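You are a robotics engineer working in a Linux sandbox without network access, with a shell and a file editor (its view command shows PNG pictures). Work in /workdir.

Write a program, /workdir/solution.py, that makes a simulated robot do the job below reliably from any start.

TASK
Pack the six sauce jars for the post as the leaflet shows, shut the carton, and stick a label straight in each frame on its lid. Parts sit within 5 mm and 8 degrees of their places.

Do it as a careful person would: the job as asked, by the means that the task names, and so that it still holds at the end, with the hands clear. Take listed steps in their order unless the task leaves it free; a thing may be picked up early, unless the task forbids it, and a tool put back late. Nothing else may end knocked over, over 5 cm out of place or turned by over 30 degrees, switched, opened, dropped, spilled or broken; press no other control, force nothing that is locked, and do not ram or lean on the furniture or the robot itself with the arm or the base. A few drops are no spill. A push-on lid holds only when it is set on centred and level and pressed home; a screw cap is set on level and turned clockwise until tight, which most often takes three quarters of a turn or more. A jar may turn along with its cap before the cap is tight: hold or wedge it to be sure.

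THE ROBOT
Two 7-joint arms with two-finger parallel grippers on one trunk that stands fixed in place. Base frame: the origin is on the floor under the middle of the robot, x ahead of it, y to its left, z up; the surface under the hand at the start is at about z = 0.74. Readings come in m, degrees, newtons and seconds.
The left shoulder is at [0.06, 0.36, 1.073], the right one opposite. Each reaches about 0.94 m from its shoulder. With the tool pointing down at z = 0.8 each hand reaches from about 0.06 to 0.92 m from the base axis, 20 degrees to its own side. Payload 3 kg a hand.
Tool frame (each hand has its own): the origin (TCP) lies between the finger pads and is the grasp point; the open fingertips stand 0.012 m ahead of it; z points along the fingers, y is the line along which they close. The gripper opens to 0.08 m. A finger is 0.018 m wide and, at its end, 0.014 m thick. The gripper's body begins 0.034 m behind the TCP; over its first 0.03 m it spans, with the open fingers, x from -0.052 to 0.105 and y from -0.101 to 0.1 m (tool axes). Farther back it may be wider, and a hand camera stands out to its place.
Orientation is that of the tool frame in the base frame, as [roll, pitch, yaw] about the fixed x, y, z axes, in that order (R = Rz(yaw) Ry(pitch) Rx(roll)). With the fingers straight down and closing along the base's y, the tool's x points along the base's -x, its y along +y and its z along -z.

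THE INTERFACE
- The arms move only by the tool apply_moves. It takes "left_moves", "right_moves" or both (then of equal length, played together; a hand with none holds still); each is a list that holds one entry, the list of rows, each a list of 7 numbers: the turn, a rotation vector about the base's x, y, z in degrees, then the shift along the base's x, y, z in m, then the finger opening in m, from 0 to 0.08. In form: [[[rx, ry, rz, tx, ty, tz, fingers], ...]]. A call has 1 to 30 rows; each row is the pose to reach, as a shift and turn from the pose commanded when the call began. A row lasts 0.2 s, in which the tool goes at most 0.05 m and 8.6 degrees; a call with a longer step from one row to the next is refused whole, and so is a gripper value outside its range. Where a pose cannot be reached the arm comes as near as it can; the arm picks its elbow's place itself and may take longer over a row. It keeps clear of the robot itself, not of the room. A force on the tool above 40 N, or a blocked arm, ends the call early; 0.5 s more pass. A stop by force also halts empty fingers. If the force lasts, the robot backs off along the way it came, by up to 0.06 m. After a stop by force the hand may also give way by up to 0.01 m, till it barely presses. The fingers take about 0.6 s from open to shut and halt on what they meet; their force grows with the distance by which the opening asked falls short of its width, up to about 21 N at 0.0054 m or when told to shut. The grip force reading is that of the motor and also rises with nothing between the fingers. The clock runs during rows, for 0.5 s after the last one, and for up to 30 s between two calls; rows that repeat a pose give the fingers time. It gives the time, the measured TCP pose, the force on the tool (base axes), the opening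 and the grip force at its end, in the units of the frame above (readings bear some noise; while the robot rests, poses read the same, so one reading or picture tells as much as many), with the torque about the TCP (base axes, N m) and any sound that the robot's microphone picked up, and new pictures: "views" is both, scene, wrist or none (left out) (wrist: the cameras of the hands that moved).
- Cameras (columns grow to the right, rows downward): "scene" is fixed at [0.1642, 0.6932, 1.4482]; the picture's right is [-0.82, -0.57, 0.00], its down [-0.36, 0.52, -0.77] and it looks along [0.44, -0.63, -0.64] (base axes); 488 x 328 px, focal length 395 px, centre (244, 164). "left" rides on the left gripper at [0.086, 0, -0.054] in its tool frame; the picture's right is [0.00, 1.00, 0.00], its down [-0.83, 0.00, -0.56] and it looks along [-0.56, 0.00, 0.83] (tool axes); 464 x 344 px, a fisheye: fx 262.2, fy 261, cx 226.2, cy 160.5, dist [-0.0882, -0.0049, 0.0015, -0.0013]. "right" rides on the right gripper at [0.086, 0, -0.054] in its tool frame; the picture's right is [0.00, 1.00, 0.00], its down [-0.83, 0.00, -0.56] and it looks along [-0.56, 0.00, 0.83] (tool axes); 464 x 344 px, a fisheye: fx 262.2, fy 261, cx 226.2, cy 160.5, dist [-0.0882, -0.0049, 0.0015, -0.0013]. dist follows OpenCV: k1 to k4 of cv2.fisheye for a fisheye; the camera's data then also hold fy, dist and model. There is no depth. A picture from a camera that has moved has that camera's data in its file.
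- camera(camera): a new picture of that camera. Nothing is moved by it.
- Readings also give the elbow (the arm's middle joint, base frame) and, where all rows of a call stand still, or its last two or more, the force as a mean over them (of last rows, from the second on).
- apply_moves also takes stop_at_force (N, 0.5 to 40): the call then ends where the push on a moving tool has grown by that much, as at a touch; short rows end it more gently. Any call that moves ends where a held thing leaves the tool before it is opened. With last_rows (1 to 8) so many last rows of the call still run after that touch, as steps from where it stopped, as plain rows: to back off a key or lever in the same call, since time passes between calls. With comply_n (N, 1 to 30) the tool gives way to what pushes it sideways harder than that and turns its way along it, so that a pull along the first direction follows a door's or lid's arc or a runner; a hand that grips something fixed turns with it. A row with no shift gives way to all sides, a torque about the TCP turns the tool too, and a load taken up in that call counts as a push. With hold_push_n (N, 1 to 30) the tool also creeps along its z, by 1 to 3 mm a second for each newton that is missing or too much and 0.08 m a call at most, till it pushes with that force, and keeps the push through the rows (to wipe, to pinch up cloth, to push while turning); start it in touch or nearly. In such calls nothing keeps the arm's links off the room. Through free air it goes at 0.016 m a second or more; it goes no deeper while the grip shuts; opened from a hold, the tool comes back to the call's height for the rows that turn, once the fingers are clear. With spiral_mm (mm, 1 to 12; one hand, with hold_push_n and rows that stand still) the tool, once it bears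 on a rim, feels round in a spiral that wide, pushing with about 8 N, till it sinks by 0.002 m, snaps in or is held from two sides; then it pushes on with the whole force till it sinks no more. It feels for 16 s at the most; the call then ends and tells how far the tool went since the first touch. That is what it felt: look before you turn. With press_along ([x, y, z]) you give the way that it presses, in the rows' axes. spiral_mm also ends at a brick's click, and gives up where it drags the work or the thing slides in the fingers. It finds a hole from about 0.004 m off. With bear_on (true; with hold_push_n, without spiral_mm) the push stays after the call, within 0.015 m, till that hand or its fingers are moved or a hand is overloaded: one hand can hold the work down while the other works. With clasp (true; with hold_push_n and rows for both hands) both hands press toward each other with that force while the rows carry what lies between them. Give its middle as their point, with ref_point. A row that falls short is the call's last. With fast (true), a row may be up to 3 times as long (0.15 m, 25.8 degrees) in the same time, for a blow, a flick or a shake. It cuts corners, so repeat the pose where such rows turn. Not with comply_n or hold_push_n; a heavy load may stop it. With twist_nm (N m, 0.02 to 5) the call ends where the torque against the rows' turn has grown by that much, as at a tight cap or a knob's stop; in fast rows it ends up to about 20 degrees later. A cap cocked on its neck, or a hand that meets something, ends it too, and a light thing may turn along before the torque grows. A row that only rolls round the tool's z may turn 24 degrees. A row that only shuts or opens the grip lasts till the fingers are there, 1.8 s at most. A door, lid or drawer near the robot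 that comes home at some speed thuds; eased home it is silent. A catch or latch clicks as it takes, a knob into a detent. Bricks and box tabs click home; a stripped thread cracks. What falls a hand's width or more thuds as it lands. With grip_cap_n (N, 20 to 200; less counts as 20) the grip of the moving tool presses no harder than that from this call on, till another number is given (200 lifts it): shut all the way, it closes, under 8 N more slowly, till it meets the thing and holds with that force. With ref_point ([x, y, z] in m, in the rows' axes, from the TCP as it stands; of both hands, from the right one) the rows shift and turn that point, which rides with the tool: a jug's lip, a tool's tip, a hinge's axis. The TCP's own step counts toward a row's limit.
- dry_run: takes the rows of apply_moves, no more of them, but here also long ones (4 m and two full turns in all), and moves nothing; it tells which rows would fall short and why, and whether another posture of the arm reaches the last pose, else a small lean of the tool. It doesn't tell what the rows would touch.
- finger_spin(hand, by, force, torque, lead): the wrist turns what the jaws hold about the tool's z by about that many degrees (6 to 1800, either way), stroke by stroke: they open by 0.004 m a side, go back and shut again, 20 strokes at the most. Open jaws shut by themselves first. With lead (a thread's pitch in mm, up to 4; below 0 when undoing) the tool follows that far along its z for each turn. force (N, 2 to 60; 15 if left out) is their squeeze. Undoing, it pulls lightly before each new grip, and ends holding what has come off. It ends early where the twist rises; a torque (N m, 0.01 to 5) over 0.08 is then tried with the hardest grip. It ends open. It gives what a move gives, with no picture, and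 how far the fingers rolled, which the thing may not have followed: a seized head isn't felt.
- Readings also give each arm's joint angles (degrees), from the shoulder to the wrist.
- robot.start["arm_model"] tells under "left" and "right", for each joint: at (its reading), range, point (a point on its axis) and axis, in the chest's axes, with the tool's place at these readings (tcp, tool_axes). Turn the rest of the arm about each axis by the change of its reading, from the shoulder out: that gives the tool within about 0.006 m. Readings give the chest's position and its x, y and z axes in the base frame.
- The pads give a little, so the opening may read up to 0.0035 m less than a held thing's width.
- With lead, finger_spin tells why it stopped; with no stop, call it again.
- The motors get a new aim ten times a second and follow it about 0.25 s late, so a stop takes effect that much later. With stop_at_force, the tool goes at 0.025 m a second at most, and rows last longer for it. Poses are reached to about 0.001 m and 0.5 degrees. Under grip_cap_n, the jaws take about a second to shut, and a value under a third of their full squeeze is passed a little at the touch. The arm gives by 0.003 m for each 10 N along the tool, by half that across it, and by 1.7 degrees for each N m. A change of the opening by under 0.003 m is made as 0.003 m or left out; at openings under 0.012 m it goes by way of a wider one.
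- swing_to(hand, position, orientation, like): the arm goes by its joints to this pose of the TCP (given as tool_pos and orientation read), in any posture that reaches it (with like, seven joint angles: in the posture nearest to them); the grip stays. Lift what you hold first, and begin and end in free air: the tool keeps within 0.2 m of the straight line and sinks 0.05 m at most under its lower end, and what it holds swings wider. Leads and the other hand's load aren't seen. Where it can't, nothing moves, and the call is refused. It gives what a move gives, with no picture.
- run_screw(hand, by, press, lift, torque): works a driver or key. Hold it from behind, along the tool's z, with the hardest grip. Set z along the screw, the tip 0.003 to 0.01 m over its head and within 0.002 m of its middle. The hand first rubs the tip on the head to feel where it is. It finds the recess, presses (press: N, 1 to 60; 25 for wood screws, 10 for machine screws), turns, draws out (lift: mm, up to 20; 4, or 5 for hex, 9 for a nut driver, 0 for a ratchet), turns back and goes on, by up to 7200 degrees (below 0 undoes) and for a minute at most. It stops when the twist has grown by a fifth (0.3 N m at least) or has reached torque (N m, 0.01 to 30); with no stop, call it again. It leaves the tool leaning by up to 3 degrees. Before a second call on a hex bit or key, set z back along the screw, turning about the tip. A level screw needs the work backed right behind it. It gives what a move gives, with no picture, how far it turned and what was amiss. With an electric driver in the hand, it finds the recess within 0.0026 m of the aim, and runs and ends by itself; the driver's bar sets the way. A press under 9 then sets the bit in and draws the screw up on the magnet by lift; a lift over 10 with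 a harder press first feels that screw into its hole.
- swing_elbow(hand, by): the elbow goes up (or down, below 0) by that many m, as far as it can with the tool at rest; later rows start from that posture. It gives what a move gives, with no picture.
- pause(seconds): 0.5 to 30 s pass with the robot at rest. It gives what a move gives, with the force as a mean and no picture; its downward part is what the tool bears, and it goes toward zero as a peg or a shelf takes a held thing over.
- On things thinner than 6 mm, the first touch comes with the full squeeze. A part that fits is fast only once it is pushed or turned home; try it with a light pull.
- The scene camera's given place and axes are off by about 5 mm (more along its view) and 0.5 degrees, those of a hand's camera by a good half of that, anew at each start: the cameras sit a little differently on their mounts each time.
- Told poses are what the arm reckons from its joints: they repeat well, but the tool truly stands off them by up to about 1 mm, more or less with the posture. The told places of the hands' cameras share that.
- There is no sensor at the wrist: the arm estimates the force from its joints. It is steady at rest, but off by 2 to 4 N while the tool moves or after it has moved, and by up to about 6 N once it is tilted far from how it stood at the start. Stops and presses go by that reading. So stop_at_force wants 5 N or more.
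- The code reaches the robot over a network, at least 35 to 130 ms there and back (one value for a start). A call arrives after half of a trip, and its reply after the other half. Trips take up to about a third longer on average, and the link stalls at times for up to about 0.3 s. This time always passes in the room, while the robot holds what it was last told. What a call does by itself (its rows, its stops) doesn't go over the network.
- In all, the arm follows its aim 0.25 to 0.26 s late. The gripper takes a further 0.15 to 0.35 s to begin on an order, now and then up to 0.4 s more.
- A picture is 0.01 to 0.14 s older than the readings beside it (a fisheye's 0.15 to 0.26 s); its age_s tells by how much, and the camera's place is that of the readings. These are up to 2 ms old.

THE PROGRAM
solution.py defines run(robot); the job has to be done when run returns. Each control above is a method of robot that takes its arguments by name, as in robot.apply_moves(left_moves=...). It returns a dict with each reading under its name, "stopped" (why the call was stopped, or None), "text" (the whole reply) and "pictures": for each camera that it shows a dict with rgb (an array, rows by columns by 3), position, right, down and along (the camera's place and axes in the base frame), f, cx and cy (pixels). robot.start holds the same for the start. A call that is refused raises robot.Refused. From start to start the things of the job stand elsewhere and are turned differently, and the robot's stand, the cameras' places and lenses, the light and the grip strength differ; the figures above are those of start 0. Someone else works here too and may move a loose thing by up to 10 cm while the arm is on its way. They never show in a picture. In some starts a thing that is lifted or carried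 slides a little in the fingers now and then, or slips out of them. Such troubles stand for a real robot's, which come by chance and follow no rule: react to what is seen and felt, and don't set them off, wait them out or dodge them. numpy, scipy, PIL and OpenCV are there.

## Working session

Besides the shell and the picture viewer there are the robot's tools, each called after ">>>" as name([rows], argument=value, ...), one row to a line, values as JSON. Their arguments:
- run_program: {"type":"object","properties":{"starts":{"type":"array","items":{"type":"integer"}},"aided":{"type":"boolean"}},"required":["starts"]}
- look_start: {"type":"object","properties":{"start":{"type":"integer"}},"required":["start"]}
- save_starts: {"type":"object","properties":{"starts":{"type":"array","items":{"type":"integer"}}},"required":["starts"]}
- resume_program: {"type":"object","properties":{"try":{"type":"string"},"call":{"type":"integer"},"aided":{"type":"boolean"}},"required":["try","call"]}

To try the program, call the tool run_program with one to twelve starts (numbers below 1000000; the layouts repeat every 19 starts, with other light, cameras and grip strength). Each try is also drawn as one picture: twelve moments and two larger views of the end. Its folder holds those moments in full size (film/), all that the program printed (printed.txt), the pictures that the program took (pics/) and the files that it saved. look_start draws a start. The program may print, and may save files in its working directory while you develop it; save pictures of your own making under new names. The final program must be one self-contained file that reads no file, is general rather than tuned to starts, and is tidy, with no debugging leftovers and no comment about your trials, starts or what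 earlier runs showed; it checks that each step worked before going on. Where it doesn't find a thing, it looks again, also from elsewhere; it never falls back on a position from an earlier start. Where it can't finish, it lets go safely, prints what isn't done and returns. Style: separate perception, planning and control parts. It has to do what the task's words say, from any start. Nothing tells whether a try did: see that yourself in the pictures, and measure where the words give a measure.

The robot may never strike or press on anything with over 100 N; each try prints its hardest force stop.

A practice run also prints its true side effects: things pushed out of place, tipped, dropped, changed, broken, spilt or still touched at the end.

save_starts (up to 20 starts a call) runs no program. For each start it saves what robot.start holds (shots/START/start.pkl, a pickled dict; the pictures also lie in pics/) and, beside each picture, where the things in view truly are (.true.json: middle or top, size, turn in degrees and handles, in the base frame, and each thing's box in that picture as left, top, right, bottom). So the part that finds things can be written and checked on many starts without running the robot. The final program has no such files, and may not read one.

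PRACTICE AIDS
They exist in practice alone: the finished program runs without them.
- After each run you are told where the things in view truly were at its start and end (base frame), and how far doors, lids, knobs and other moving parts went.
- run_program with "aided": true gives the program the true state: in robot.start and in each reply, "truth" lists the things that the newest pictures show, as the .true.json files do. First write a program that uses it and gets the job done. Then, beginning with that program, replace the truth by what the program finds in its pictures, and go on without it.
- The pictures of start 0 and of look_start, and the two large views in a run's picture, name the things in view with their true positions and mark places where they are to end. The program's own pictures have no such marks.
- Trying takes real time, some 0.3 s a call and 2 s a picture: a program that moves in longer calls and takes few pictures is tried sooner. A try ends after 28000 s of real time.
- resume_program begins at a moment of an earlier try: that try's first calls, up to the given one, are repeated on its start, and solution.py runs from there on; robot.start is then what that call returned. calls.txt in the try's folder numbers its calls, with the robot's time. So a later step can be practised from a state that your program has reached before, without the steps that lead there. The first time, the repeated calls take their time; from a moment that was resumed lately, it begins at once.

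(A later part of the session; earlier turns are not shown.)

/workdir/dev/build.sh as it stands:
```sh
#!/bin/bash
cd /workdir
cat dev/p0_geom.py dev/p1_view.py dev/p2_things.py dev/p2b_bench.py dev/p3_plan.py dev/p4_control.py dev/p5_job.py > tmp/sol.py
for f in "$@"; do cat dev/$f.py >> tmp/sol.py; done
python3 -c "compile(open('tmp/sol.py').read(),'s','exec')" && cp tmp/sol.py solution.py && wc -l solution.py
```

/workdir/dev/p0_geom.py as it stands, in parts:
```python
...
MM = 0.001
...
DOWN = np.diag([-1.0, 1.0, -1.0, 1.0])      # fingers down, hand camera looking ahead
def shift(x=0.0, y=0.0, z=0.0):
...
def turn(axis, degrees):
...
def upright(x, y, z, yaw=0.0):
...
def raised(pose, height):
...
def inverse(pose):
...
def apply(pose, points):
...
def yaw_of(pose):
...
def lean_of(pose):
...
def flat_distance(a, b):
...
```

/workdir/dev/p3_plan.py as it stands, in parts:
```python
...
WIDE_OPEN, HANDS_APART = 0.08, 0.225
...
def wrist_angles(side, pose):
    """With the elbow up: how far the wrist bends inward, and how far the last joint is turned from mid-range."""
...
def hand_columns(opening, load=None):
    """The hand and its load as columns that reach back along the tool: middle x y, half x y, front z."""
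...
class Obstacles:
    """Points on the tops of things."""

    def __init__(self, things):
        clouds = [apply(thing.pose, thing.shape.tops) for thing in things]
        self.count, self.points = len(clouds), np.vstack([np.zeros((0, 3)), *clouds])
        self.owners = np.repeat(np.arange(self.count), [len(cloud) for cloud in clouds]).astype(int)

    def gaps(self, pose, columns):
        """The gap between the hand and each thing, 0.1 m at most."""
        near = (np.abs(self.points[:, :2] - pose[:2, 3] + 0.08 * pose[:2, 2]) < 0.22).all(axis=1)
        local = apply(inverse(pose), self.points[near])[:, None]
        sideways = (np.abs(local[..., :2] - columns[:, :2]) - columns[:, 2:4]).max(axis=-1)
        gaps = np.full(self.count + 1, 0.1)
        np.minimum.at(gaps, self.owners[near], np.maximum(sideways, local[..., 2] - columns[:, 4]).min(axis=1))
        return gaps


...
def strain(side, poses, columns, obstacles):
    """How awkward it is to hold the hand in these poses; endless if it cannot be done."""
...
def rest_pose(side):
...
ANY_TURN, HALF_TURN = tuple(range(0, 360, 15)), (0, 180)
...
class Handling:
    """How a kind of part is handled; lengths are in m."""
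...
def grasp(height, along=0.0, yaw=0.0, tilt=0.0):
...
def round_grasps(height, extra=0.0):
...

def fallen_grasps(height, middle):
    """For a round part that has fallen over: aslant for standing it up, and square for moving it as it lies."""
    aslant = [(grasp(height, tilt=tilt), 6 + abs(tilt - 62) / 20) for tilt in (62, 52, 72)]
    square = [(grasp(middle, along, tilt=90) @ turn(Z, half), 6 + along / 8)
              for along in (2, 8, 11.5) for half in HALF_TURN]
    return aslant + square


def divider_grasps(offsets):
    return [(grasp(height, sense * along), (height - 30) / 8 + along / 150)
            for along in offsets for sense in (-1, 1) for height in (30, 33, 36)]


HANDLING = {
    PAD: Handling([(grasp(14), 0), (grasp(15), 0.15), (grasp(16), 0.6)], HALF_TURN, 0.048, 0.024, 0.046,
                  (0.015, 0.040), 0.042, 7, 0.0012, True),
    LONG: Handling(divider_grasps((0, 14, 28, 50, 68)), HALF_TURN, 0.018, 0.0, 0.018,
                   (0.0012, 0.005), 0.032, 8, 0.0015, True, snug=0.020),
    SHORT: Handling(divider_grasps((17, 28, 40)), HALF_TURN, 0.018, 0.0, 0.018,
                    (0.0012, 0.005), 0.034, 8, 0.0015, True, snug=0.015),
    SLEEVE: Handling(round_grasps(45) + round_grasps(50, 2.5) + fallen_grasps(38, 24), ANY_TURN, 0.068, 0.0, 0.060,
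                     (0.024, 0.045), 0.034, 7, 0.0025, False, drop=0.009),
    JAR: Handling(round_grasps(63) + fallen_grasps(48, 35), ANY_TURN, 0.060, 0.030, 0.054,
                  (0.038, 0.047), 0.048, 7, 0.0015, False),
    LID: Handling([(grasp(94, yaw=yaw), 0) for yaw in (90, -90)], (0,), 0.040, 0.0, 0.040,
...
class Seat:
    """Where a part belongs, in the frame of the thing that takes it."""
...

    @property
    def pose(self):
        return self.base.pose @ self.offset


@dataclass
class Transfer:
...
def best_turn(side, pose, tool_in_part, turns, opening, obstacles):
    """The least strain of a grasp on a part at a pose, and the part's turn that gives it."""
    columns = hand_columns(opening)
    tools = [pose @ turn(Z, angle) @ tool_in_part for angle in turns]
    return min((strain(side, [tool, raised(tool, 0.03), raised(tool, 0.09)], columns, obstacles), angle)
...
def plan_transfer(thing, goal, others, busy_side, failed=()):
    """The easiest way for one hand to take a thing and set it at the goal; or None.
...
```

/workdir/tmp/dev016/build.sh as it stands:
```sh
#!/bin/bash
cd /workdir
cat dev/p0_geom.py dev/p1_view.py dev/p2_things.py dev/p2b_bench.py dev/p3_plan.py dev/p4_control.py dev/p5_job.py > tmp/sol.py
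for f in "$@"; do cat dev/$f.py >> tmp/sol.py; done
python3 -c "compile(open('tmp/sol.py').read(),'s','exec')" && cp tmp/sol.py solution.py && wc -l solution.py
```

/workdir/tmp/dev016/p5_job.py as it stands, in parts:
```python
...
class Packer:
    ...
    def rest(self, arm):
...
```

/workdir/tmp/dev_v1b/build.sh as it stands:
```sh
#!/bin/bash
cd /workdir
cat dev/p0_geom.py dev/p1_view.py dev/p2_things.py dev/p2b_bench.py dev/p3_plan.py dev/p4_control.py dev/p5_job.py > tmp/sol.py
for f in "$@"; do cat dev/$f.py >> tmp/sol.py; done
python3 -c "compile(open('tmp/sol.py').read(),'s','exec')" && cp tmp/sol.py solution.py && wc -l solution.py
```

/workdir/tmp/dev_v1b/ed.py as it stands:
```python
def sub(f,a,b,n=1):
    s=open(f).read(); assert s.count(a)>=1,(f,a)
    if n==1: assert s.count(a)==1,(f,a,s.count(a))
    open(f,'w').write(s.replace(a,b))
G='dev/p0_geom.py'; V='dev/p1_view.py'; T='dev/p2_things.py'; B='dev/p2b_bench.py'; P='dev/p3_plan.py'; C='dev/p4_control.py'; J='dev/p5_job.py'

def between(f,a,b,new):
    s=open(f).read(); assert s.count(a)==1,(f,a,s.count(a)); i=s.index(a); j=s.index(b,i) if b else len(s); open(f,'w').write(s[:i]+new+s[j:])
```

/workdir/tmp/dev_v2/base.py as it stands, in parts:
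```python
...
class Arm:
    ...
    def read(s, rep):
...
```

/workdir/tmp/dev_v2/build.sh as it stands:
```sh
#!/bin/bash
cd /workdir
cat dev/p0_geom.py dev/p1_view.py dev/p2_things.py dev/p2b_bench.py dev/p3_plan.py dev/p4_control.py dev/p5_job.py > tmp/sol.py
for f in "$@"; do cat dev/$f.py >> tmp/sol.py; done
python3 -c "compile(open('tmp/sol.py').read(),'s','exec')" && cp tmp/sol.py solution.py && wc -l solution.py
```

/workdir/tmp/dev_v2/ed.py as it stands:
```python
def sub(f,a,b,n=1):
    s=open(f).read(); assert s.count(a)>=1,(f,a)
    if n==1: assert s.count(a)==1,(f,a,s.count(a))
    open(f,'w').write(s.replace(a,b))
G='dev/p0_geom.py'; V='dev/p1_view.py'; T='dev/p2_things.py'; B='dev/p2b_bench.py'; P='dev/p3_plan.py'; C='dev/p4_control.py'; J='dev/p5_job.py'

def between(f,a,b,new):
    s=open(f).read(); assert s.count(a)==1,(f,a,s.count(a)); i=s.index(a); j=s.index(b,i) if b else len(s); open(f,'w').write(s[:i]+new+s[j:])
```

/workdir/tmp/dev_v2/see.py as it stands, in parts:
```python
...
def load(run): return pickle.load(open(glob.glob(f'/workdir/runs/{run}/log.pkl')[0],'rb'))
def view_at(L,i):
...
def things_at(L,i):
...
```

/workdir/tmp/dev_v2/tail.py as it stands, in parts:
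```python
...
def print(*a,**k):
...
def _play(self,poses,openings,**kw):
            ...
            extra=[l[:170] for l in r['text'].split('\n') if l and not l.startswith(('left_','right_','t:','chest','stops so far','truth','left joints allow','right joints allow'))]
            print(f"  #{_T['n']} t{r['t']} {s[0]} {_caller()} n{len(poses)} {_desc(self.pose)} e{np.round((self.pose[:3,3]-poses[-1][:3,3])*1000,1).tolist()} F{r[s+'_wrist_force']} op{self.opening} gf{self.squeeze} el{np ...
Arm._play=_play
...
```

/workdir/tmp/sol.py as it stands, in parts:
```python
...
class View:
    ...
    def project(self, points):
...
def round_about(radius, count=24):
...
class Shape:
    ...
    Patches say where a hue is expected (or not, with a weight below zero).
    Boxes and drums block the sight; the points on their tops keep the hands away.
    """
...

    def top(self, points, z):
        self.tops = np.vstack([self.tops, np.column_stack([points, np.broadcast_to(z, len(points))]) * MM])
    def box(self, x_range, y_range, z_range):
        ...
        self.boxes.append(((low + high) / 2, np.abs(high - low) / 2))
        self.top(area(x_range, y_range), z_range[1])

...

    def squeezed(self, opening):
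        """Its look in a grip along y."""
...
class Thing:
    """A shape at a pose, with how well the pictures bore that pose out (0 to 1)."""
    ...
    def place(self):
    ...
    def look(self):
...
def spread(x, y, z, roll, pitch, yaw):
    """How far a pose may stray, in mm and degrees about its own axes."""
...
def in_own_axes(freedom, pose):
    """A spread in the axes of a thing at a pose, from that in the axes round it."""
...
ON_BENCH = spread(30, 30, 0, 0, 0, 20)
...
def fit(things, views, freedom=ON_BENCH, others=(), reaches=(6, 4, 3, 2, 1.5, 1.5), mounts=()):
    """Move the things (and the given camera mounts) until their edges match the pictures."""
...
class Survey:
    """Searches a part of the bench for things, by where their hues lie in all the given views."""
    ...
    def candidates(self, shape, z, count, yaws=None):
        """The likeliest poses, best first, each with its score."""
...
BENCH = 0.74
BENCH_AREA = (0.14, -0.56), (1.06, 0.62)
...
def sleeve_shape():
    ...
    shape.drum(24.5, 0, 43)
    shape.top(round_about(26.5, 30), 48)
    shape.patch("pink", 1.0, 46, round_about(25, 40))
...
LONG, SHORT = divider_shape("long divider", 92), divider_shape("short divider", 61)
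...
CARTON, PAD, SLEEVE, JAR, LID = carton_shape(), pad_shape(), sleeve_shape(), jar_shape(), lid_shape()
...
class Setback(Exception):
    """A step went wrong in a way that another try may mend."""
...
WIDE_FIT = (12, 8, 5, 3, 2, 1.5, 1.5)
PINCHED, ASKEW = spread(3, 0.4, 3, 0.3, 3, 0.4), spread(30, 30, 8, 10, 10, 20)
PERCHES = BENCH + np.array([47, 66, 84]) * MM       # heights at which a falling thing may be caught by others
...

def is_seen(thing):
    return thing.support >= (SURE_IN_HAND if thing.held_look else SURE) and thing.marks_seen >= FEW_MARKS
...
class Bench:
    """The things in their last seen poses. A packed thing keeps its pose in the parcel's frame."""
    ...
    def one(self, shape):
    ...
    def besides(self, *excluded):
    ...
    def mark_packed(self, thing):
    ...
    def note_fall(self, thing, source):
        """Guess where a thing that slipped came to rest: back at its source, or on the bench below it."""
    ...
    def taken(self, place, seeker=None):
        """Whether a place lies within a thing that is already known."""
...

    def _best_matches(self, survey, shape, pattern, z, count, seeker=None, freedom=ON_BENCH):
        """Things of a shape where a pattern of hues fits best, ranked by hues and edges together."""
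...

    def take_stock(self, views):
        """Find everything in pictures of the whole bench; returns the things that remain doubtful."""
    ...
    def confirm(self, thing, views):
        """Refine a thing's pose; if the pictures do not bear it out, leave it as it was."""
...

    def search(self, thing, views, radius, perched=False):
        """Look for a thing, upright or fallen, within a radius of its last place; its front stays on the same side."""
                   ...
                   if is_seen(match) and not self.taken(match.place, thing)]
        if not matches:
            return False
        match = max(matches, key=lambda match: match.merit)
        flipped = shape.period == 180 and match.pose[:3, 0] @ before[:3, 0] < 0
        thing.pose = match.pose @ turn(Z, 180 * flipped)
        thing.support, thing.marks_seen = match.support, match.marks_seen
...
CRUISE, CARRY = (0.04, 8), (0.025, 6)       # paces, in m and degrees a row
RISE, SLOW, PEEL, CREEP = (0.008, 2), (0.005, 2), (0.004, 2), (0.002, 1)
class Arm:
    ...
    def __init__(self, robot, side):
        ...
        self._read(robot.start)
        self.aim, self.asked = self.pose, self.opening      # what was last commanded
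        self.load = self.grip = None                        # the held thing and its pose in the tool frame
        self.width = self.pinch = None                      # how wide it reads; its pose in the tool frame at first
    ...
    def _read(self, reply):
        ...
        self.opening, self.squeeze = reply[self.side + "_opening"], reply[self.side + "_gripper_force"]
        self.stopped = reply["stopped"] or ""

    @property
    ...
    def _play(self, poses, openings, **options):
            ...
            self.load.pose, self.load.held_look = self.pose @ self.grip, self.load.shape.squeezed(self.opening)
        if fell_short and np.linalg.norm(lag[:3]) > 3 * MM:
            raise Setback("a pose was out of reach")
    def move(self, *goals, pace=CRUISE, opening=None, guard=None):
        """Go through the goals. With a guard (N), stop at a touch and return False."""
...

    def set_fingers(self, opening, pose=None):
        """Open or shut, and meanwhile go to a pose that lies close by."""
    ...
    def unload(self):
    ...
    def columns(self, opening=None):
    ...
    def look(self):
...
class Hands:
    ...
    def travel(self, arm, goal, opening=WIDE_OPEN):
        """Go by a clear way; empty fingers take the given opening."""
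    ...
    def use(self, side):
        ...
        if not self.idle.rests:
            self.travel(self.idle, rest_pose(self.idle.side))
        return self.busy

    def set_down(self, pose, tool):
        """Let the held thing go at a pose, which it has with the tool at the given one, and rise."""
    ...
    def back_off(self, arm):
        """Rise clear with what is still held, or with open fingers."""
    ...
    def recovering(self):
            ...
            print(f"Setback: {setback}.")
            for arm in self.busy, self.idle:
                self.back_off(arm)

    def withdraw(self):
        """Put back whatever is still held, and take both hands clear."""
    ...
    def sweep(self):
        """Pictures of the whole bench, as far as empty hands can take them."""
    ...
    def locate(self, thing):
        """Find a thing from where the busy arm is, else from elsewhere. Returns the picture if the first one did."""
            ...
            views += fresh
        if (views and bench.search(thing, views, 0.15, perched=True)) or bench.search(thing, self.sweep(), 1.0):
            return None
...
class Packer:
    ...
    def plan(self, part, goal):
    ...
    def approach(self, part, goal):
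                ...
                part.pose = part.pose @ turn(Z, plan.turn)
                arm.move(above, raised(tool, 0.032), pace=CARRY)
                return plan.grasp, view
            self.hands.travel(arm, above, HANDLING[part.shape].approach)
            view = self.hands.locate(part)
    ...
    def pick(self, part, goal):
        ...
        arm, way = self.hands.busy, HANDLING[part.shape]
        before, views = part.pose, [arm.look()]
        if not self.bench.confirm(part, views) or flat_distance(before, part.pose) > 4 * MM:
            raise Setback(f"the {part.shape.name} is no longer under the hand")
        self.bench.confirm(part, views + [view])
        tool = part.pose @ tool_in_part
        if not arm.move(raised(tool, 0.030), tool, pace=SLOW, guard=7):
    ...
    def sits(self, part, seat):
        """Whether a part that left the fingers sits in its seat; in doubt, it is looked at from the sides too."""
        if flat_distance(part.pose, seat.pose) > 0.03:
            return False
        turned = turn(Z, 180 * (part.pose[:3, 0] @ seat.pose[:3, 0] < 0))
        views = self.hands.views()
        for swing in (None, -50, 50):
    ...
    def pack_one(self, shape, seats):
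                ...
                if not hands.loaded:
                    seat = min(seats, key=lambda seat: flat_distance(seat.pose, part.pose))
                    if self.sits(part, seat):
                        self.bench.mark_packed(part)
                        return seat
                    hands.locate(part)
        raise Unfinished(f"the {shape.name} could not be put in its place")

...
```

View /workdir/tmp/a.png

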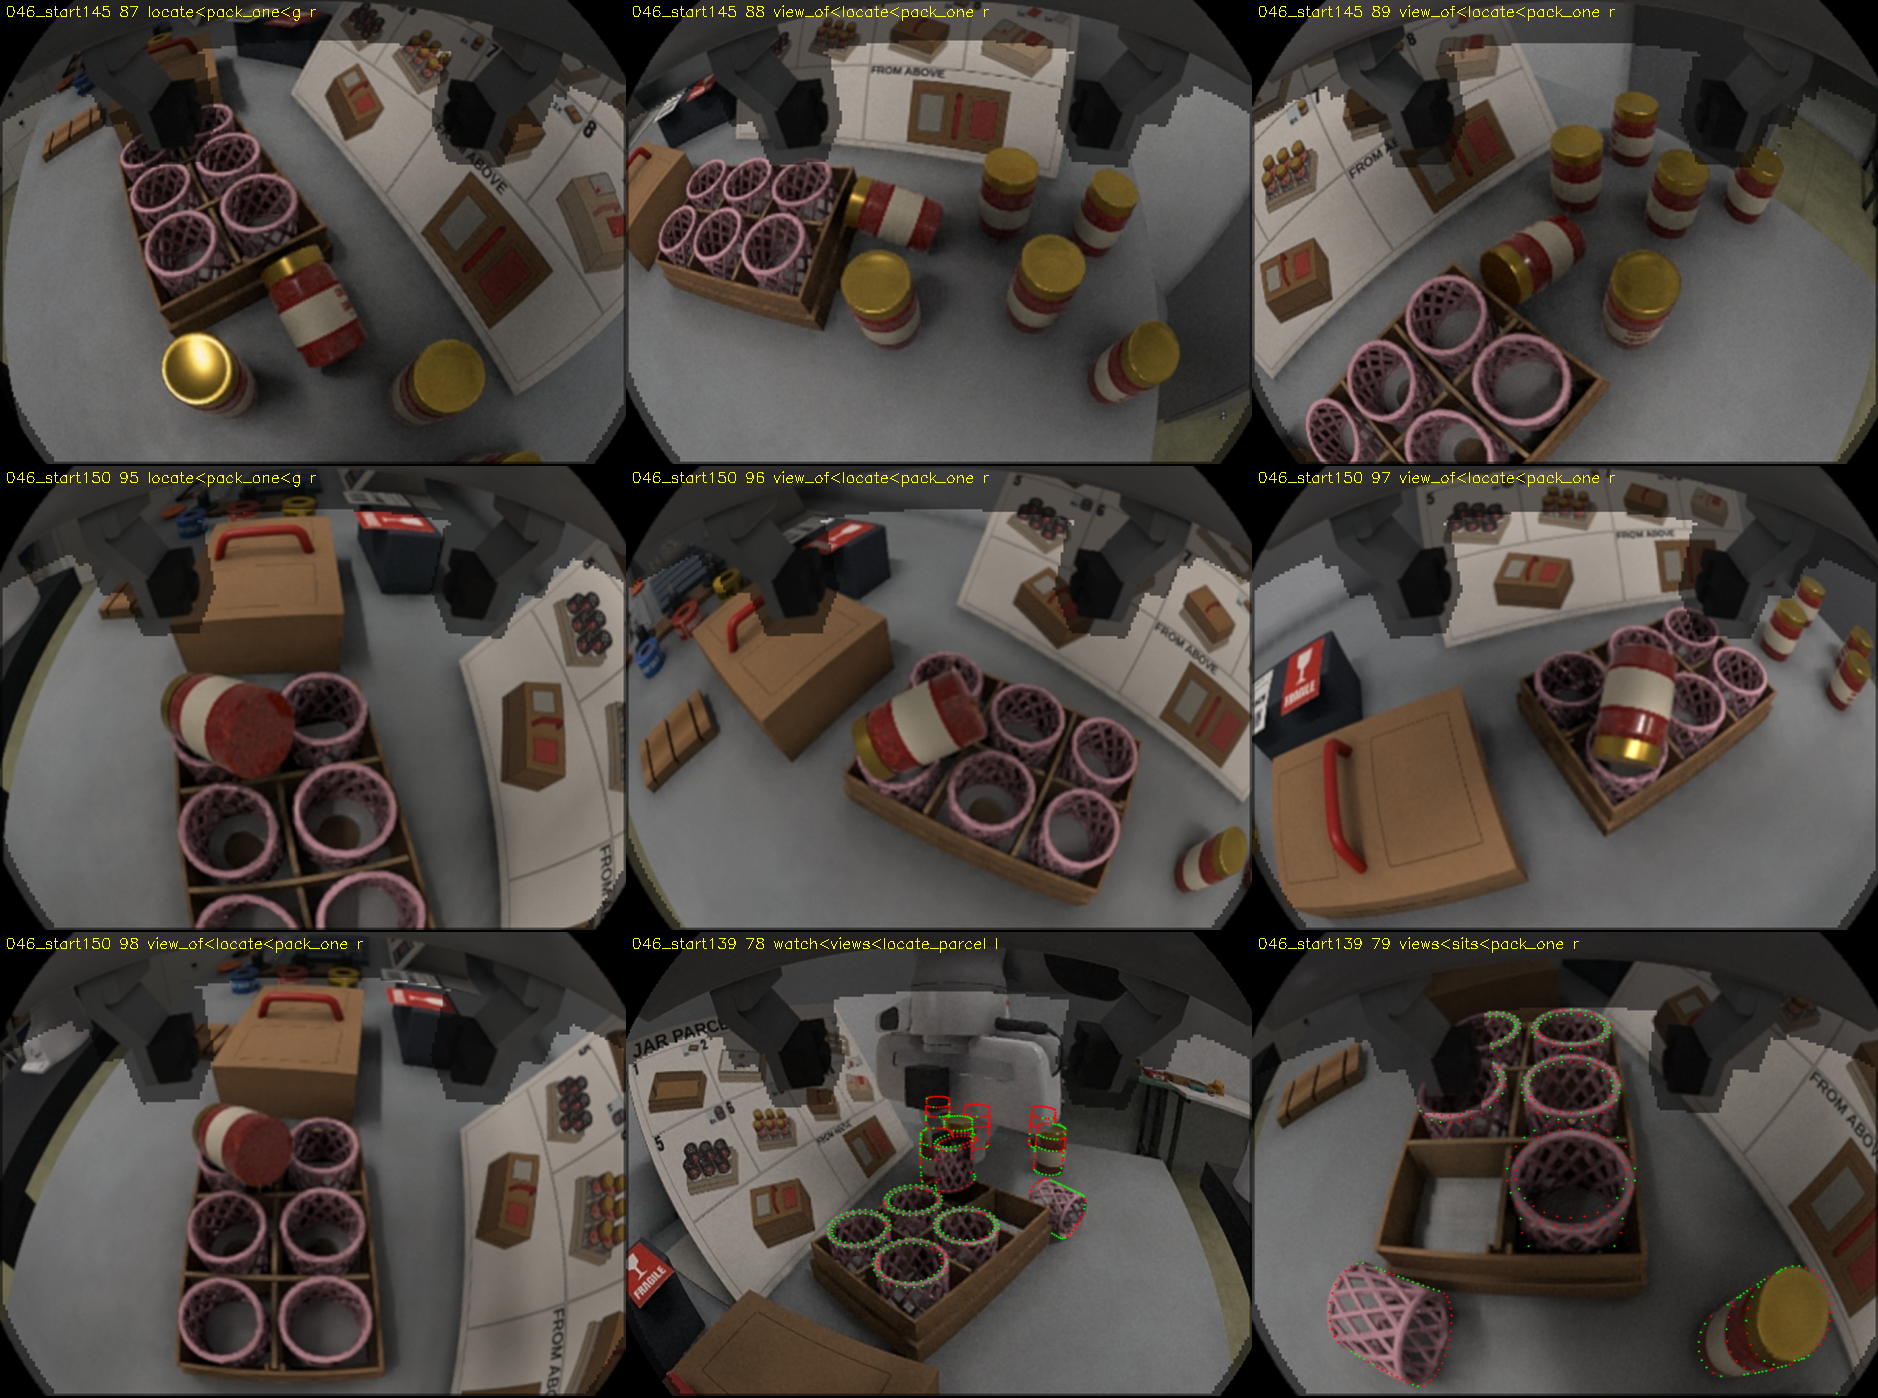

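```bash
cd /workdir; cat > dev/t26.py <<'E'
exec(open('dev/see.py').read().split("if __name__")[0])
import warnings,time; warnings.simplefilter('ignore')
CASES={'150':('046_start150',[96,97,98],(0.582,0.053,0.822)),'145':('046_start145',[88,89,90],(0.681,-0.198,0.772)),'133':('046_start133',[105,106,107],None)}
def setup(run,idx,shape=JAR):
    L=load(run); vs=[view_at(L,i) for i in idx]; B=Bench(); B.things=things_at(L,idx[0]); B.parcel=B.one(CARTON)
    for t in B.things:
        if t.shape is not CARTON and flat_distance(t.pose,B.parcel.pose)<0.1 and t.place[2]>0.742: B.packed[t]=inverse(B.parcel.pose)@t.pose
    # the sought one is the one looked at
    v=vs[0]; th=min((t for t in B.things if t.shape is shape),key=lambda t:np.linalg.norm(v.project(t.place)-v.centre)); B.packed.pop(th,None); th.level=BENCH
    tr=[np.array(t['centre']) for i in idx for t in L[i][7] or [] if t['name']==shape.name]
    return L,vs,B,th,tr
if __name__=='__main__' and sys.argv[0].endswith('t26.py'):
  for k,(run,idx,c) in CASES.items():
    L,vs,B,th,tr=setup(run,idx)
    print(k,[L[i][0] for i in idx],th.place,np.unique(np.round(tr,3),axis=0).tolist())
    S=Survey(vs,np.maximum(th.place[:2]-0.2,BENCH_AREA[0]),th.place[:2]+0.2)
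    for z in (0,15,30,47,66,84):
        print(' ',z,[(round(float(s),2),(p[:2,3]*1000).round().tolist(),round(yaw_of(p)),int(B.taken(p[:3,3],th))) for s,p in S.candidates(JAR.fallen,BENCH+z*MM,4)])
E
python3 dev/t26.py
```

```text
150 ['view_of<locate<pack_one', 'view_of<locate<pack_one', 'view_of<locate<pack_one'] [0.636 0.073 0.754] [[0.538, -0.251, 0.775], [0.567, -0.326, 0.775], [0.582, 0.053, 0.822], [0.638, -0.202, 0.775], [0.773, -0.327, 0.775]]
  0 [(0.33, [583.0, 71.0], 130, 1), (0.28, [556.0, 77.0], -30, 1), (0.24, [808.0, 47.0], -120, 0), (0.23, [598.0, 38.0], 125, 1)]
  15 [(0.33, [586.0, 71.0], 145, 1), (0.27, [787.0, 17.0], 80, 0), (0.27, [559.0, 92.0], -55, 1), (0.22, [583.0, 32.0], 125, 1)]
  30 [(0.41, [580.0, 47.0], 150, 1), (0.29, [619.0, 242.0], -95, 1), (0.27, [745.0, -127.0], 20, 0), (0.25, [529.0, 80.0], -35, 1)]
  47 [(0.55, [574.0, 50.0], 140, 1), (0.34, [595.0, 233.0], -90, 1), (0.29, [526.0, 86.0], -35, 0), (0.27, [619.0, 272.0], -85, 1)]
  66 [(0.49, [571.0, 59.0], 145, 0), (0.29, [616.0, 269.0], 65, 1), (0.29, [580.0, 272.0], 100, 1), (0.26, [649.0, -127.0], 175, 0)]
  84 [(0.46, [559.0, 68.0], 140, 0), (0.35, [586.0, 206.0], -90, 1), (0.34, [655.0, 263.0], -125, 1), (0.33, [616.0, 257.0], 180, 1)]
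145 ['view_of<locate<pack_one', 'view_of<locate<pack_one', 'view_of<locate<pack_one'] [ 0.682 -0.244  0.74 ] [[0.581, -0.389, 0.775], [0.602, -0.215, 0.775], [0.634, -0.318, 0.775], [0.681, -0.198, 0.772], [0.715, -0.285, 0.775]]
  0 [(0.52, [635.0, -201.0], -155, 0), (0.51, [764.0, -270.0], -155, 0), (0.49, [668.0, -201.0], 90, 0), (0.49, [704.0, -258.0], -50, 0)]
  15 [(0.62, [674.0, -207.0], 85, 0), (0.54, [632.0, -201.0], -155, 0), (0.54, [665.0, -345.0], 145, 0), (0.54, [689.0, -261.0], -55, 1)]
  30 [(0.51, [701.0, -273.0], -50, 1), (0.5, [635.0, -219.0], -175, 0), (0.5, [701.0, -348.0], -65, 1), (0.49, [665.0, -312.0], 180, 0)]
  47 [(0.48, [641.0, -297.0], -120, 1), (0.46, [620.0, -294.0], -80, 1), (0.44, [623.0, -192.0], -140, 1), (0.4, [686.0, -261.0], -70, 0)]
  66 [(0.45, [608.0, -270.0], -95, 0), (0.41, [662.0, -336.0], 30, 0), (0.39, [716.0, -306.0], -165, 0), (0.35, [632.0, -240.0], -140, 0)]
  84 [(0.42, [671.0, -357.0], 70, 0), (0.42, [653.0, -330.0], 0, 0), (0.4, [677.0, -294.0], -75, 0), (0.36, [605.0, -354.0], 25, 0)]
133 ['view_of<locate<pack_one', 'view_of<locate<pack_one', 'view_of<locate<pack_one'] [ 0.69  -0.294  0.74 ] [[0.586, -0.343, 0.775], [0.623, 0.058, 0.789], [0.686, 0.059, 0.789], [0.687, -0.002, 0.789], [0.699, -0.15, 0.762]]
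  0 [(0.74, [697.0, -152.0], 90, 1), (0.73, [715.0, -341.0], -65, 1), (0.46, [577.0, -317.0], -80, 0), (0.43, [577.0, -377.0], 80, 0)]
  15 [(0.45, [562.0, -317.0], -55, 0), (0.44, [604.0, -314.0], -130, 0), (0.43, [595.0, -383.0], 100, 0), (0.43, [688.0, -152.0], 85, 1)]
  30 [(0.43, [550.0, -329.0], -20, 0), (0.43, [613.0, -377.0], 125, 0), (0.41, [586.0, -326.0], -90, 1), (0.41, [628.0, -332.0], -155, 0)]
  47 [(0.37, [775.0, -101.0], -70, 0), (0.37, [613.0, -329.0], -155, 0), (0.36, [586.0, -317.0], -95, 0), (0.35, [613.0, -359.0], 155, 0)]
  66 [(0.31, [745.0, -104.0], -135, 0), (0.3, [670.0, -374.0], -50, 0), (0.29, [754.0, -134.0], 100, 0), (0.28, [583.0, -302.0], -110, 0)]
  84 [(0.37, [646.0, -119.0], 95, 0), (0.33, [874.0, -110.0], 90, 0), (0.32, [613.0, -98.0], 25, 0), (0.32, [670.0, -95.0], 165, 0)]
```

```bash
cd /workdir; cat > tmp/q.py <<'E'
exec(open('dev/t26.py').read().split("if __name__=='__main__' and")[0])
for k,spots in (('150',[(47,574,50,140),(53,573,53,140),(66,571,59,145),(84,559,68,140)]),('145',[(0,668,-201,90),(15,674,-207,85)])):
    run,idx,c=CASES[k]; L,vs,B,th,tr=setup(run,idx)
    for z,x,y,yaw in spots:
      for nm,reaches,fr in (('std',(6,4,3,2,1.5,1.5),ASKEW),('wide',WIDE_FIT,spread(30,30,30,20,20,20))):
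        t0=time.time(); out=[]
        for lean in (0,25,45,65,90,115):
          for h in range(0,360,45):
            if lean==0 and h: continue
            t=Thing(JAR,upright(x*MM,y*MM,BENCH+z*MM+0.022,yaw+h)@turn(Y,lean)@shift(z=-0.035))
            fit([t],vs,in_own_axes(fr,t.pose),B.besides(th),reaches=reaches)
            out.append((t.merit,lean,h,t.support,t.marks_seen,np.linalg.norm(apply(t.pose,[0,0,0.035])-c)*1000,lean_of(t.pose)))
        out.sort(reverse=True)
        print(k,z,nm,'%.1fs'%(time.time()-t0),' | '.join('%d/%d s%.2f/%d e%.0f l%.0f'%o[1:] for o in out[:5]))
E
python3 tmp/q.py
```

```text
150 47 std 1.5s 25/315 s0.27/192 e17 l22 | 25/180 s0.26/201 e16 l27 | 90/0 s0.26/224 e13 l93 | 0/0 s0.25/190 e18 l5 | 45/180 s0.23/159 e13 l43
150 47 wide 1.8s 25/315 s0.27/190 e17 l22 | 115/135 s0.24/189 e19 l116 | 90/0 s0.25/226 e10 l96 | 25/135 s0.24/191 e13 l25 | 65/0 s0.25/220 e16 l70
150 53 std 1.4s 25/135 s0.26/183 e13 l30 | 45/315 s0.25/196 e11 l46 | 65/0 s0.25/225 e9 l69 | 25/225 s0.24/213 e11 l22 | 115/0 s0.24/206 e10 l118
150 53 wide 1.8s 90/0 s0.77/213 e1 l113 | 115/0 s0.32/207 e8 l114 | 25/135 s0.25/177 e14 l33 | 45/180 s0.23/149 e8 l44 | 65/180 s0.23/149 e7 l46
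150 66 std 1.4s 0/0 s0.22/199 e9 l5 | 90/0 s0.21/219 e12 l93 | 65/0 s0.21/221 e10 l70 | 25/225 s0.21/219 e14 l20 | 25/180 s0.20/220 e14 l23
150 66 wide 1.8s 90/0 s0.76/215 e1 l112 | 115/0 s0.37/203 e5 l116 | 65/180 s0.29/189 e8 l56 | 25/225 s0.28/218 e14 l17 | 0/0 s0.25/206 e10 l5
150 84 std 1.5s 115/0 s0.18/164 e34 l125 | 65/0 s0.18/178 e35 l67 | 90/0 s0.18/192 e34 l89 | 65/180 s0.17/201 e36 l62 | 0/0 s0.17/205 e36 l2
150 84 wide 1.8s 45/135 s0.19/171 e40 l41 | 65/180 s0.20/202 e37 l65 | 65/0 s0.18/173 e38 l67 | 90/0 s0.19/192 e34 l87 | 45/0 s0.14/147 e37 l41
145 0 std 1.6s 65/270 s0.34/191 e17 l64 | 25/225 s0.32/227 e17 l29 | 45/225 s0.32/212 e17 l45 | 45/270 s0.30/214 e18 l42 | 65/315 s0.29/211 e17 l65
145 0 wide 1.9s 45/270 s0.32/220 e18 l37 | 65/0 s0.32/200 e9 l67 | 45/225 s0.31/214 e17 l43 | 65/270 s0.30/186 e17 l62 | 65/180 s0.30/187 e13 l57
145 15 std 1.6s 90/0 s0.43/232 e8 l82 | 65/0 s0.36/225 e8 l69 | 45/45 s0.36/171 e11 l42 | 45/90 s0.34/217 e15 l39 | 115/180 s0.33/223 e11 l111
145 15 wide 2.0s 65/0 s0.82/219 e1 l69 | 90/0 s0.78/219 e1 l70 | 115/180 s0.46/220 e10 l115 | 45/0 s0.38/222 e9 l50 | 0/0 s0.34/230 e10 l10
```

```bash
cd /workdir; cat > tmp/e.py <<'E'
exec(open('dev/ed.py').read())
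# things
sub(V,'''    Boxes and drums block the sight; the points on their tops keep the hands away.''','''    Boxes and drums block the sight; the points of its hull keep the hands away.''')
for f in (V,T,B,P,J):
    s=open(f).read(); open(f,'w').write(s.replace('.tops','.hull').replace('shape.top(','shape.cover(').replace('self.top(','self.cover(').replace('def top(self','def cover(self'))
for f in ('dev/tail.py',):
    s=open(f).read(); open(f,'w').write(s.replace('.tops','.hull'))
sub(V,'''    def squeezed(self, opening):''','''    @property
    def height(self):
        return self.hull[:, 2].max()

    def squeezed(self, opening):''')
sub(V,'''    @property
    def lies(self):''','''    @property
    def middle(self):
        return apply(self.pose, self.shape.height / 2 * Z)

    @property
    def lies(self):''')
sub(T,'''    shape.cover(round_about(26.5, 30), 48)
''','''    for z, count in (48, 30), (24, 16), (0, 16):
        shape.cover(round_about(26.5, count), z)
''')
sub(T,'''    shape.cover(np.vstack([round_about(22), round_about(12, 12)]), 70)
''','''    for radius, z, count in (12, 70, 12), (22, 70, 24), (22, 47, 16), (22, 24, 16), (22, 0, 16):
        shape.cover(round_about(radius, count), z)
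''')
sub(P,'"""Points on the tops of things."""','"""Points on the hulls of things."""')
# search
between(B,'PINCHED, ASKEW =','def is_seen','''PINCHED, ASKEW = spread(3, 0.4, 3, 0.3, 3, 0.4), spread(30, 30, 30, 20, 20, 20)
PERCHES = BENCH + np.array([0, 15, 32, 53, 66, 84]) * MM    # heights at which others may catch a falling thing
LEANS = [shift(z=25 * MM) @ turn(axis, 25) @ shift(z=-25 * MM) for axis in (0 * X, X, Y, -X, -Y)]
FOOTPRINTS = {LID: (110, 80), CARTON: (110, 80), SLEEVE: (27, 27), JAR: (25, 25), LONG: (92, 12), SHORT: (61, 12)}


''')
sub(B,'if local[2] < thing.shape.hull[:, 2].max() - 10 * MM:','if -15 * MM < local[2] < thing.shape.height - 10 * MM:')
between(B,'    def _best_matches(','    def take_stock','''    def _best_matches(self, survey, shape, pattern, z, count, seeker=None, askew=False):
        """Things of a shape where a pattern of hues fits best, ranked by hues and edges together."""
        found = [(score, pose) for score, pose in survey.candidates(pattern, z, count + 30)
                 if not self.taken(pose[:3, 3], seeker)][:count + 2]
        ranked, others = [], self.besides(seeker)
        for score, pose in found:
            guesses = [Thing(shape, pose @ lean @ guess) for lean in LEANS[:None if askew else 1]
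                       for guess in pattern.guesses]
            for keep in (4, 2, 1) if askew else (1,):
                for thing in guesses:
                    how = (ASKEW, others, WIDE_FIT) if askew else (in_own_axes(ON_BENCH, thing.pose), others)
                    fit([thing], survey.views, *how)
                guesses = sorted(guesses, key=lambda thing: -thing.merit)[:keep]
            ranked.append((score + 0.5 * guesses[0].support, guesses[0]))
        return [thing for _, thing in sorted(ranked, key=lambda pair: -pair[0])[:count]]

''')
between(B,'    def search(self','        if not matches:','''    def search(self, thing, views, radius, askew=False):
        """Look for a thing within a radius of its last place: upright or fallen, or else askew on other things."""
        shape, before, middle = thing.shape, thing.pose, thing.place[:2]
        survey = Survey(views, np.maximum(middle - radius, BENCH_AREA[0]), np.minimum(middle + radius, BENCH_AREA[1]))
        matches = [match for pattern in (shape, shape.fallen) if pattern for z in (PERCHES if askew else [thing.level])
                   for match in self._best_matches(survey, shape, pattern, z, 1, thing, askew)
                   if is_seen(match) and not self.taken(match.middle, thing)]
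''')
sub(B,'''        flipped = shape.period == 180 and match.pose[:3, 0] @ before[:3, 0] < 0
''','''        flipped = shape.period == 180 and match.pose[:3, 0] @ before[:3, 0] < 0     # its front stays its front
''')
sub(J,'bench.search(thing, views, 0.15, perched=True)','bench.search(thing, views, 0.22, askew=True)')
E
python3 tmp/e.py; sed -i 's/\.tops/.hull/g' dev/tools.py dev/see*.py dev/t2[0-9].py; cat >> dev/t26.py <<'E'
    for ask in (False,True):
        L,vs,B,th,tr=setup(run,idx); t0=time.time(); r=B.search(th,vs,0.22,ask); print('  askew',ask,r,th.middle,round(lean_of(th.pose)),th.support,th.marks_seen,'%.0fs'%(time.time()-t0))
E
python3 dev/t26.py | grep -v "^  [0-9]"
```

```text
150 ['view_of<locate<pack_one', 'view_of<locate<pack_one', 'view_of<locate<pack_one'] [0.636 0.073 0.754] [[0.538, -0.251, 0.775], [0.567, -0.326, 0.775], [0.582, 0.053, 0.822], [0.638, -0.202, 0.775], [0.773, -0.327, 0.775]]
  askew False False [0.636 0.073 0.789] 0 0.0 0 1s
  askew True True [0.581 0.052 0.822] 113 0.7971698113207547 212 44s
145 ['view_of<locate<pack_one', 'view_of<locate<pack_one', 'view_of<locate<pack_one'] [ 0.682 -0.244  0.74 ] [[0.581, -0.389, 0.775], [0.602, -0.215, 0.775], [0.634, -0.318, 0.775], [0.681, -0.198, 0.772], [0.715, -0.285, 0.775]]
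  askew False False [ 0.682 -0.244  0.775] 0 0.0 0 1s
  askew True True [ 0.681 -0.198  0.771] 69 0.8544600938967136 213 45s
133 ['view_of<locate<pack_one', 'view_of<locate<pack_one', 'view_of<locate<pack_one'] [ 0.69  -0.294  0.74 ] [[0.586, -0.343, 0.775], [0.623, 0.058, 0.789], [0.686, 0.059, 0.789], [0.687, -0.002, 0.789], [0.699, -0.15, 0.762]]
  askew False True [ 0.717 -0.341  0.762] 90 0.8037383177570093 214 1s
  askew True True [ 0.717 -0.341  0.762] 90 0.794392523364486 214 38s
```

```bash
cd /workdir; cat > tmp/e.py <<'E'
exec(open('dev/ed.py').read())
sub(J,'''        if (views and bench.search(thing, views, 0.22, askew=True)) or bench.search(thing, self.sweep(), 1.0):''',
'''        if bench.search(thing, self.sweep(), 1.0) or bench.search(thing, views, 0.22, askew=True):''')
between(P,'def fallen_grasps','def divider_grasps','''def fallen_grasps(height, middle, radius):
    """For a round part that has fallen over: aslant for standing it up; square or endwise for moving it as it lies."""
    aslant = [(grasp(height, tilt=tilt), 6 + abs(tilt - 55) / 20) for tilt in (52, 62, 72)]
    aslant += [(grasp(2 * middle - 9, tilt=tilt), 6.5) for tilt in (-40, -48)]
    square = [(grasp(middle, along, tilt=90) @ turn(Z, half), 6 + along / 8)
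              for along in (2, 8, 11.5) for half in HALF_TURN]
    endwise = [(grasp(middle, radius - 9, tilt=90) @ turn(Z, 90 + half), 9) for half in HALF_TURN]
    return aslant + square + endwise


def opening_for(tool_in_part, usual):
    """An endwise grasp needs the fingers wide open."""
    return WIDE_OPEN if abs(tool_in_part[2, 1]) > 0.9 else usual


''')
sub(P,'''    SLEEVE: Handling(round_grasps(45) + round_grasps(50, 2.5) + fallen_grasps(38, 24), ANY_TURN, 0.068, 0.0, 0.060,
                     (0.024, 0.045), 0.034, 7, 0.0025, False, drop=0.009),
    JAR: Handling(round_grasps(63) + fallen_grasps(48, 35), ANY_TURN, 0.060, 0.030, 0.054,
                  (0.038, 0.047), 0.048, 7, 0.0015, False),''','''    SLEEVE: Handling(round_grasps(45) + round_grasps(50, 2.5) + fallen_grasps(38, 24, 26.5), ANY_TURN, 0.068, 0.0,
                     0.060, (0.024, 0.050), 0.034, 7, 0.0025, False, drop=0.009),
    JAR: Handling(round_grasps(63) + fallen_grasps(48, 35, 22), ANY_TURN, 0.060, 0.030, 0.054,
                  (0.038, 0.072), 0.048, 7, 0.0015, False),''')
sub(P,'''    columns = hand_columns(opening)
    tools =''','''    columns = hand_columns(opening_for(tool_in_part, opening))
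    tools =''')
sub(J,'self.hands.travel(arm, above, HANDLING[part.shape].approach)','self.hands.travel(arm, above, opening_for(plan.grasp, HANDLING[part.shape].approach))')
sub(J,'''                arm.move(above, raised(tool, 0.032), pace=CARRY)
                return plan.grasp, view
''','''                arm.move(above, pace=CARRY)
                if not arm.move(raised(tool, 0.032), pace=SLOW, guard=10):
                    raise Setback(f"the hand met something near the {part.shape.name}")
                return plan.grasp, view
''')
sub(J,'''        before, views = part.pose, [arm.look()]
        if not self.bench.confirm(part, views) or flat_distance(before, part.pose) > 4 * MM:
            raise Setback(f"the {part.shape.name} is no longer under the hand")
        self.bench.confirm(part, views + [view])
''','''        before, close = part.pose, arm.look()
        proof = [close, view] if part.lies else [close]     # a fallen part shows few edges from close by
        if not self.bench.confirm(part, proof) or flat_distance(before, part.pose) > 4 * MM:
            raise Setback(f"the {part.shape.name} is no longer under the hand")
        self.bench.confirm(part, [close, view])
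''')
sub(J,'''        if flat_distance(part.pose, seat.pose) > 0.03:
            return False
        turned = turn(Z, 180 * (part.pose[:3, 0] @ seat.pose[:3, 0] < 0))
''','''        turned = turn(Z, 180 * (part.pose[:3, 0] @ seat.pose[:3, 0] < 0))
''')
sub(J,'''                    seat = min(seats, key=lambda seat: flat_distance(seat.pose, part.pose))
                    if self.sits(part, seat):
                        self.bench.mark_packed(part)
                        return seat
                    hands.locate(part)
''','''                    for seat in [seat for seat in seats if flat_distance(seat.pose, part.pose) < 0.05]:
                        if self.sits(part, seat):
                            self.bench.mark_packed(part)
                            return seat
                    hands.locate(part)
''')
# arm
sub(C,'''        self.aim, self.asked = self.pose, self.opening      # what was last commanded
''','''        self.easy_joints = self.joints
        self.aim, self.asked = self.pose, self.opening      # what was last commanded
''')
sub(C,'''        self.stopped = reply["stopped"] or ""
''','''        self.joints, self.stopped = reply[self.side + "_joint angles"], reply["stopped"] or ""
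''')
sub(C,'''        if fell_short and np.linalg.norm(lag[:3]) > 3 * MM:''','''        if fell_short and (np.abs(lag) > spread(3, 3, 3, 1.5, 1.5, 1.5)).any():''')
sub(C,'''    def set_fingers(self, opening, pose=None):''','''    def unwind(self):
        """If the shoulder or the forearm has wound itself up towards a joint's end, swing to the place of rest."""
        if np.abs(self.joints[:5:2]).max() > 135:
            goal = rest_pose(self.side)
            angles = Rotation.from_matrix(goal[:3, :3]).as_euler("xyz", degrees=True)
            with contextlib.suppress(self.robot.Refused):
                self._read(self.robot.swing_to(hand=self.side, position=goal[:3, 3].tolist(),
                                               orientation=angles.tolist(), like=list(self.easy_joints)))
                self.aim = self.pose

    def set_fingers(self, opening, pose=None):''')
sub(J,'''            self.travel(self.idle, rest_pose(self.idle.side))
        return self.busy
''','''            self.travel(self.idle, rest_pose(self.idle.side))
            self.idle.unwind()
        return self.busy
''')
sub(J,'''            for arm in self.busy, self.idle:
                self.back_off(arm)
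''','''            for arm in self.busy, self.idle:
                self.back_off(arm)
                arm.unwind()
''')
sub('dev/tail.py',"""el{np.round(r[s+'_elbow'],2).tolist()} ""","""el{np.round(self.joints).astype(int).tolist()} """)
E
python3 tmp/e.py; (python3 dev/t22.py $(seq 0 2 18) > tmp/o0.txt 2>&1 & python3 dev/t22.py $(seq 1 2 18) > tmp/o1.txt 2>&1; wait); cat tmp/o0.txt tmp/o1.txt
```

```text
Still running in the background as job /tmp/bash_jobs.1000/94324bc370c9 (pid 12898).
```

```bash
cat /tmp/bash_jobs.1000/94324bc370c9/stdout /tmp/bash_jobs.1000/94324bc370c9/stderr
```

```text
0 eve:ok2 15s jar:ok 28s jar:ok2 35s
2 eve:ok2 13s eve:ok 6s eve:ok 15s jar:ok 29s
4 eve:ok 6s eve:ok2 11s jar:ok2 35s jar:ok 27s
6 jar:ok2 33s jar:ok 25s jar:ok 27s
8 eve:ok2 16s eve:ok 6s jar:ok2 35s jar:ok 25s jar:ok 28s
10 eve:ok 6s eve:ok 6s eve:ok 15s jar:ok 30s jar:ok 28s jar:ok 31s
12 eve:ok2 15s eve:ok 6s eve:ok2 11s jar:ok 26s
14 jar:ok 29s
16 eve:ok 7s eve:ok2 18s jar:ok2 43s jar:ok2 41s jar:ok 35s
18 eve:ok 7s jar:ok 26s jar:ok 27s
{'net sleeve': (1.0, 17), 'sauce jar': (1.0, 21)}
1 eve:ok 7s jar:ok2 32s jar:ok 26s jar:ok 26s
3 eve:ok 7s eve:ok 6s jar:ok 33s jar:ok 27s jar:ok 35s
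5 eve:ok2 13s eve:ok2 14s eve:ok 14s jar:ok 35s jar:ok 38s
7 eve:ok 9s jar:ok2 48s
9 eve:ok 7s eve:ok 16s jar:ok2 48s jar:ok 43s
11 eve:ok2 15s eve:ok 6s jar:ok2 30s jar:ok 25s jar:NO(take) 2s
13 eve:ok2 12s eve:ok2 15s jar:ok2 39s
15 eve:ok 7s jar:ok2 41s
17 eve:ok2 11s eve:ok 7s eve:ok 13s jar:ok2 39s
{'net sleeve': (1.0, 17), 'sauce jar': (0.9411764705882353, 17)}
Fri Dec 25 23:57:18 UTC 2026
```

```bash
cd /workdir; cat > dev/xg.py <<'E'

# fault injection for practice: let go at random points of the carry, topple some parts, and force endwise grasps
_G={'n':{}, 'arm':False}
_run1=run
def run(robot):
    rng=_G['rng']=np.random.default_rng(int(robot.start['pictures']['scene']['rgb'].sum()))
    _G['drop']={SLEEVE:set(rng.choice(np.arange(1,7),2,replace=False)),JAR:set(rng.choice(np.arange(1,7),2,replace=False))}
    _G['topple']={SLEEVE:int(rng.integers(1,7)) if rng.random()<0.4 else 0,JAR:int(rng.integers(1,7)) if rng.random()<0.7 else 0}
    _G['endwise']=rng.random()<0.35
    print('  PLAN',_G['drop'].values(),_G['topple'].values(),_G['endwise'])
    _run1(robot)
_fetch0=Packer.fetch
def _fetch(self,part,goal):
    _fetch0(self,part,goal)
    k=_G['n'][part.shape]=_G['n'].get(part.shape,0)+1
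    if k==_G['topple'].get(part.shape):
        arm=self.hands.busy; print('  INJECT topple',part.shape.name)
        up=raised(arm.aim,0.065 if part.shape is JAR else 0.085)
        arm.move(up,pace=CARRY)
        ang=36 if part.shape is JAR else 55
        opts=[upright(*up[:3,3],a)@turn(Y,ang)@DOWN for a in range(0,360,30)]
        O=Obstacles(self.bench.besides(part))
        best=min(opts,key=lambda p:strain(arm.side,[p],arm.columns(),O)+abs(wrist_angles(arm.side,p)[1]-wrist_angles(arm.side,up)[1])/300)
        arm.move(raised(up,0.03),raised(best,0.03),best,pace=CARRY)
        arm.set_fingers(0.08); arm.robot.pause(seconds=2); _T['n']+=1
        self.bench.note_fall(part,arm.source); arm.unload()
        arm.move(raised(best,0.03),raised(up,0.03),pace=CARRY)
        raise Setback('INJECTED topple')
    _G['arm']=k in _G['drop'].get(part.shape,())
Packer.fetch=_fetch
_play1=Arm._play
def _play(self,poses,openings,**kw):
    if _G['arm'] and self.load is not None and len(poses)>6:
        _G['arm']=False; k=int(_G['rng'].integers(2,len(poses)-1)); print('  INJECT drop at row',k,'of',len(poses))
        poses=poses[:k+3]; openings=(list(openings[:k])+[0.08]*3)[:len(poses)]
    _play1(self,poses,openings,**kw)
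Arm._play=_play
_stop0=plan_stopover
def plan_stopover(thing,goal,others,spots,busy):
    if _G['endwise'] and thing.lies and not getattr(thing,'forced',False):
        thing.forced=True; way=HANDLING[thing.shape]; keep=way.grasps; way.grasps=keep[-2:]
        O=Obstacles(others); foot=np.array([[0,0,0.03,0.03,0.2]])
        for spot in sorted(spots,key=lambda s:-O.gaps(s,foot).min())[:2]:
            for lying in thing.shape.fallen.guesses:
                if plan_transfer(thing,spot@lying,others,busy):
                    _G['restore']=way,keep; print('  INJECT endwise'); return spot@lying
        way.grasps=keep
    return _stop0(thing,goal,others,spots,busy)
_pick0=Packer.pick
def _pick(self,part,goal):
    try: _pick0(self,part,goal)
    finally:
        if 'restore' in _G: way,keep=_G.pop('restore'); way.grasps=keep
Packer.pick=_pick
_unwind0=Arm.unwind
def _unwind(self):
    j=list(self.joints); _unwind0(self)
    if j!=list(self.joints): _T['n']+=1; print('UNWOUND',self.side,j,self.joints)
Arm.unwind=_unwind
E
dev/build.sh tail xg; python3 tmp/unused.py 2>&1 | tail -5; awk 'length>120' dev/p*.py
```

```text
2201 solution.py
unused: ['forced']
_play ['Refused']
apply_moves ['s']
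```

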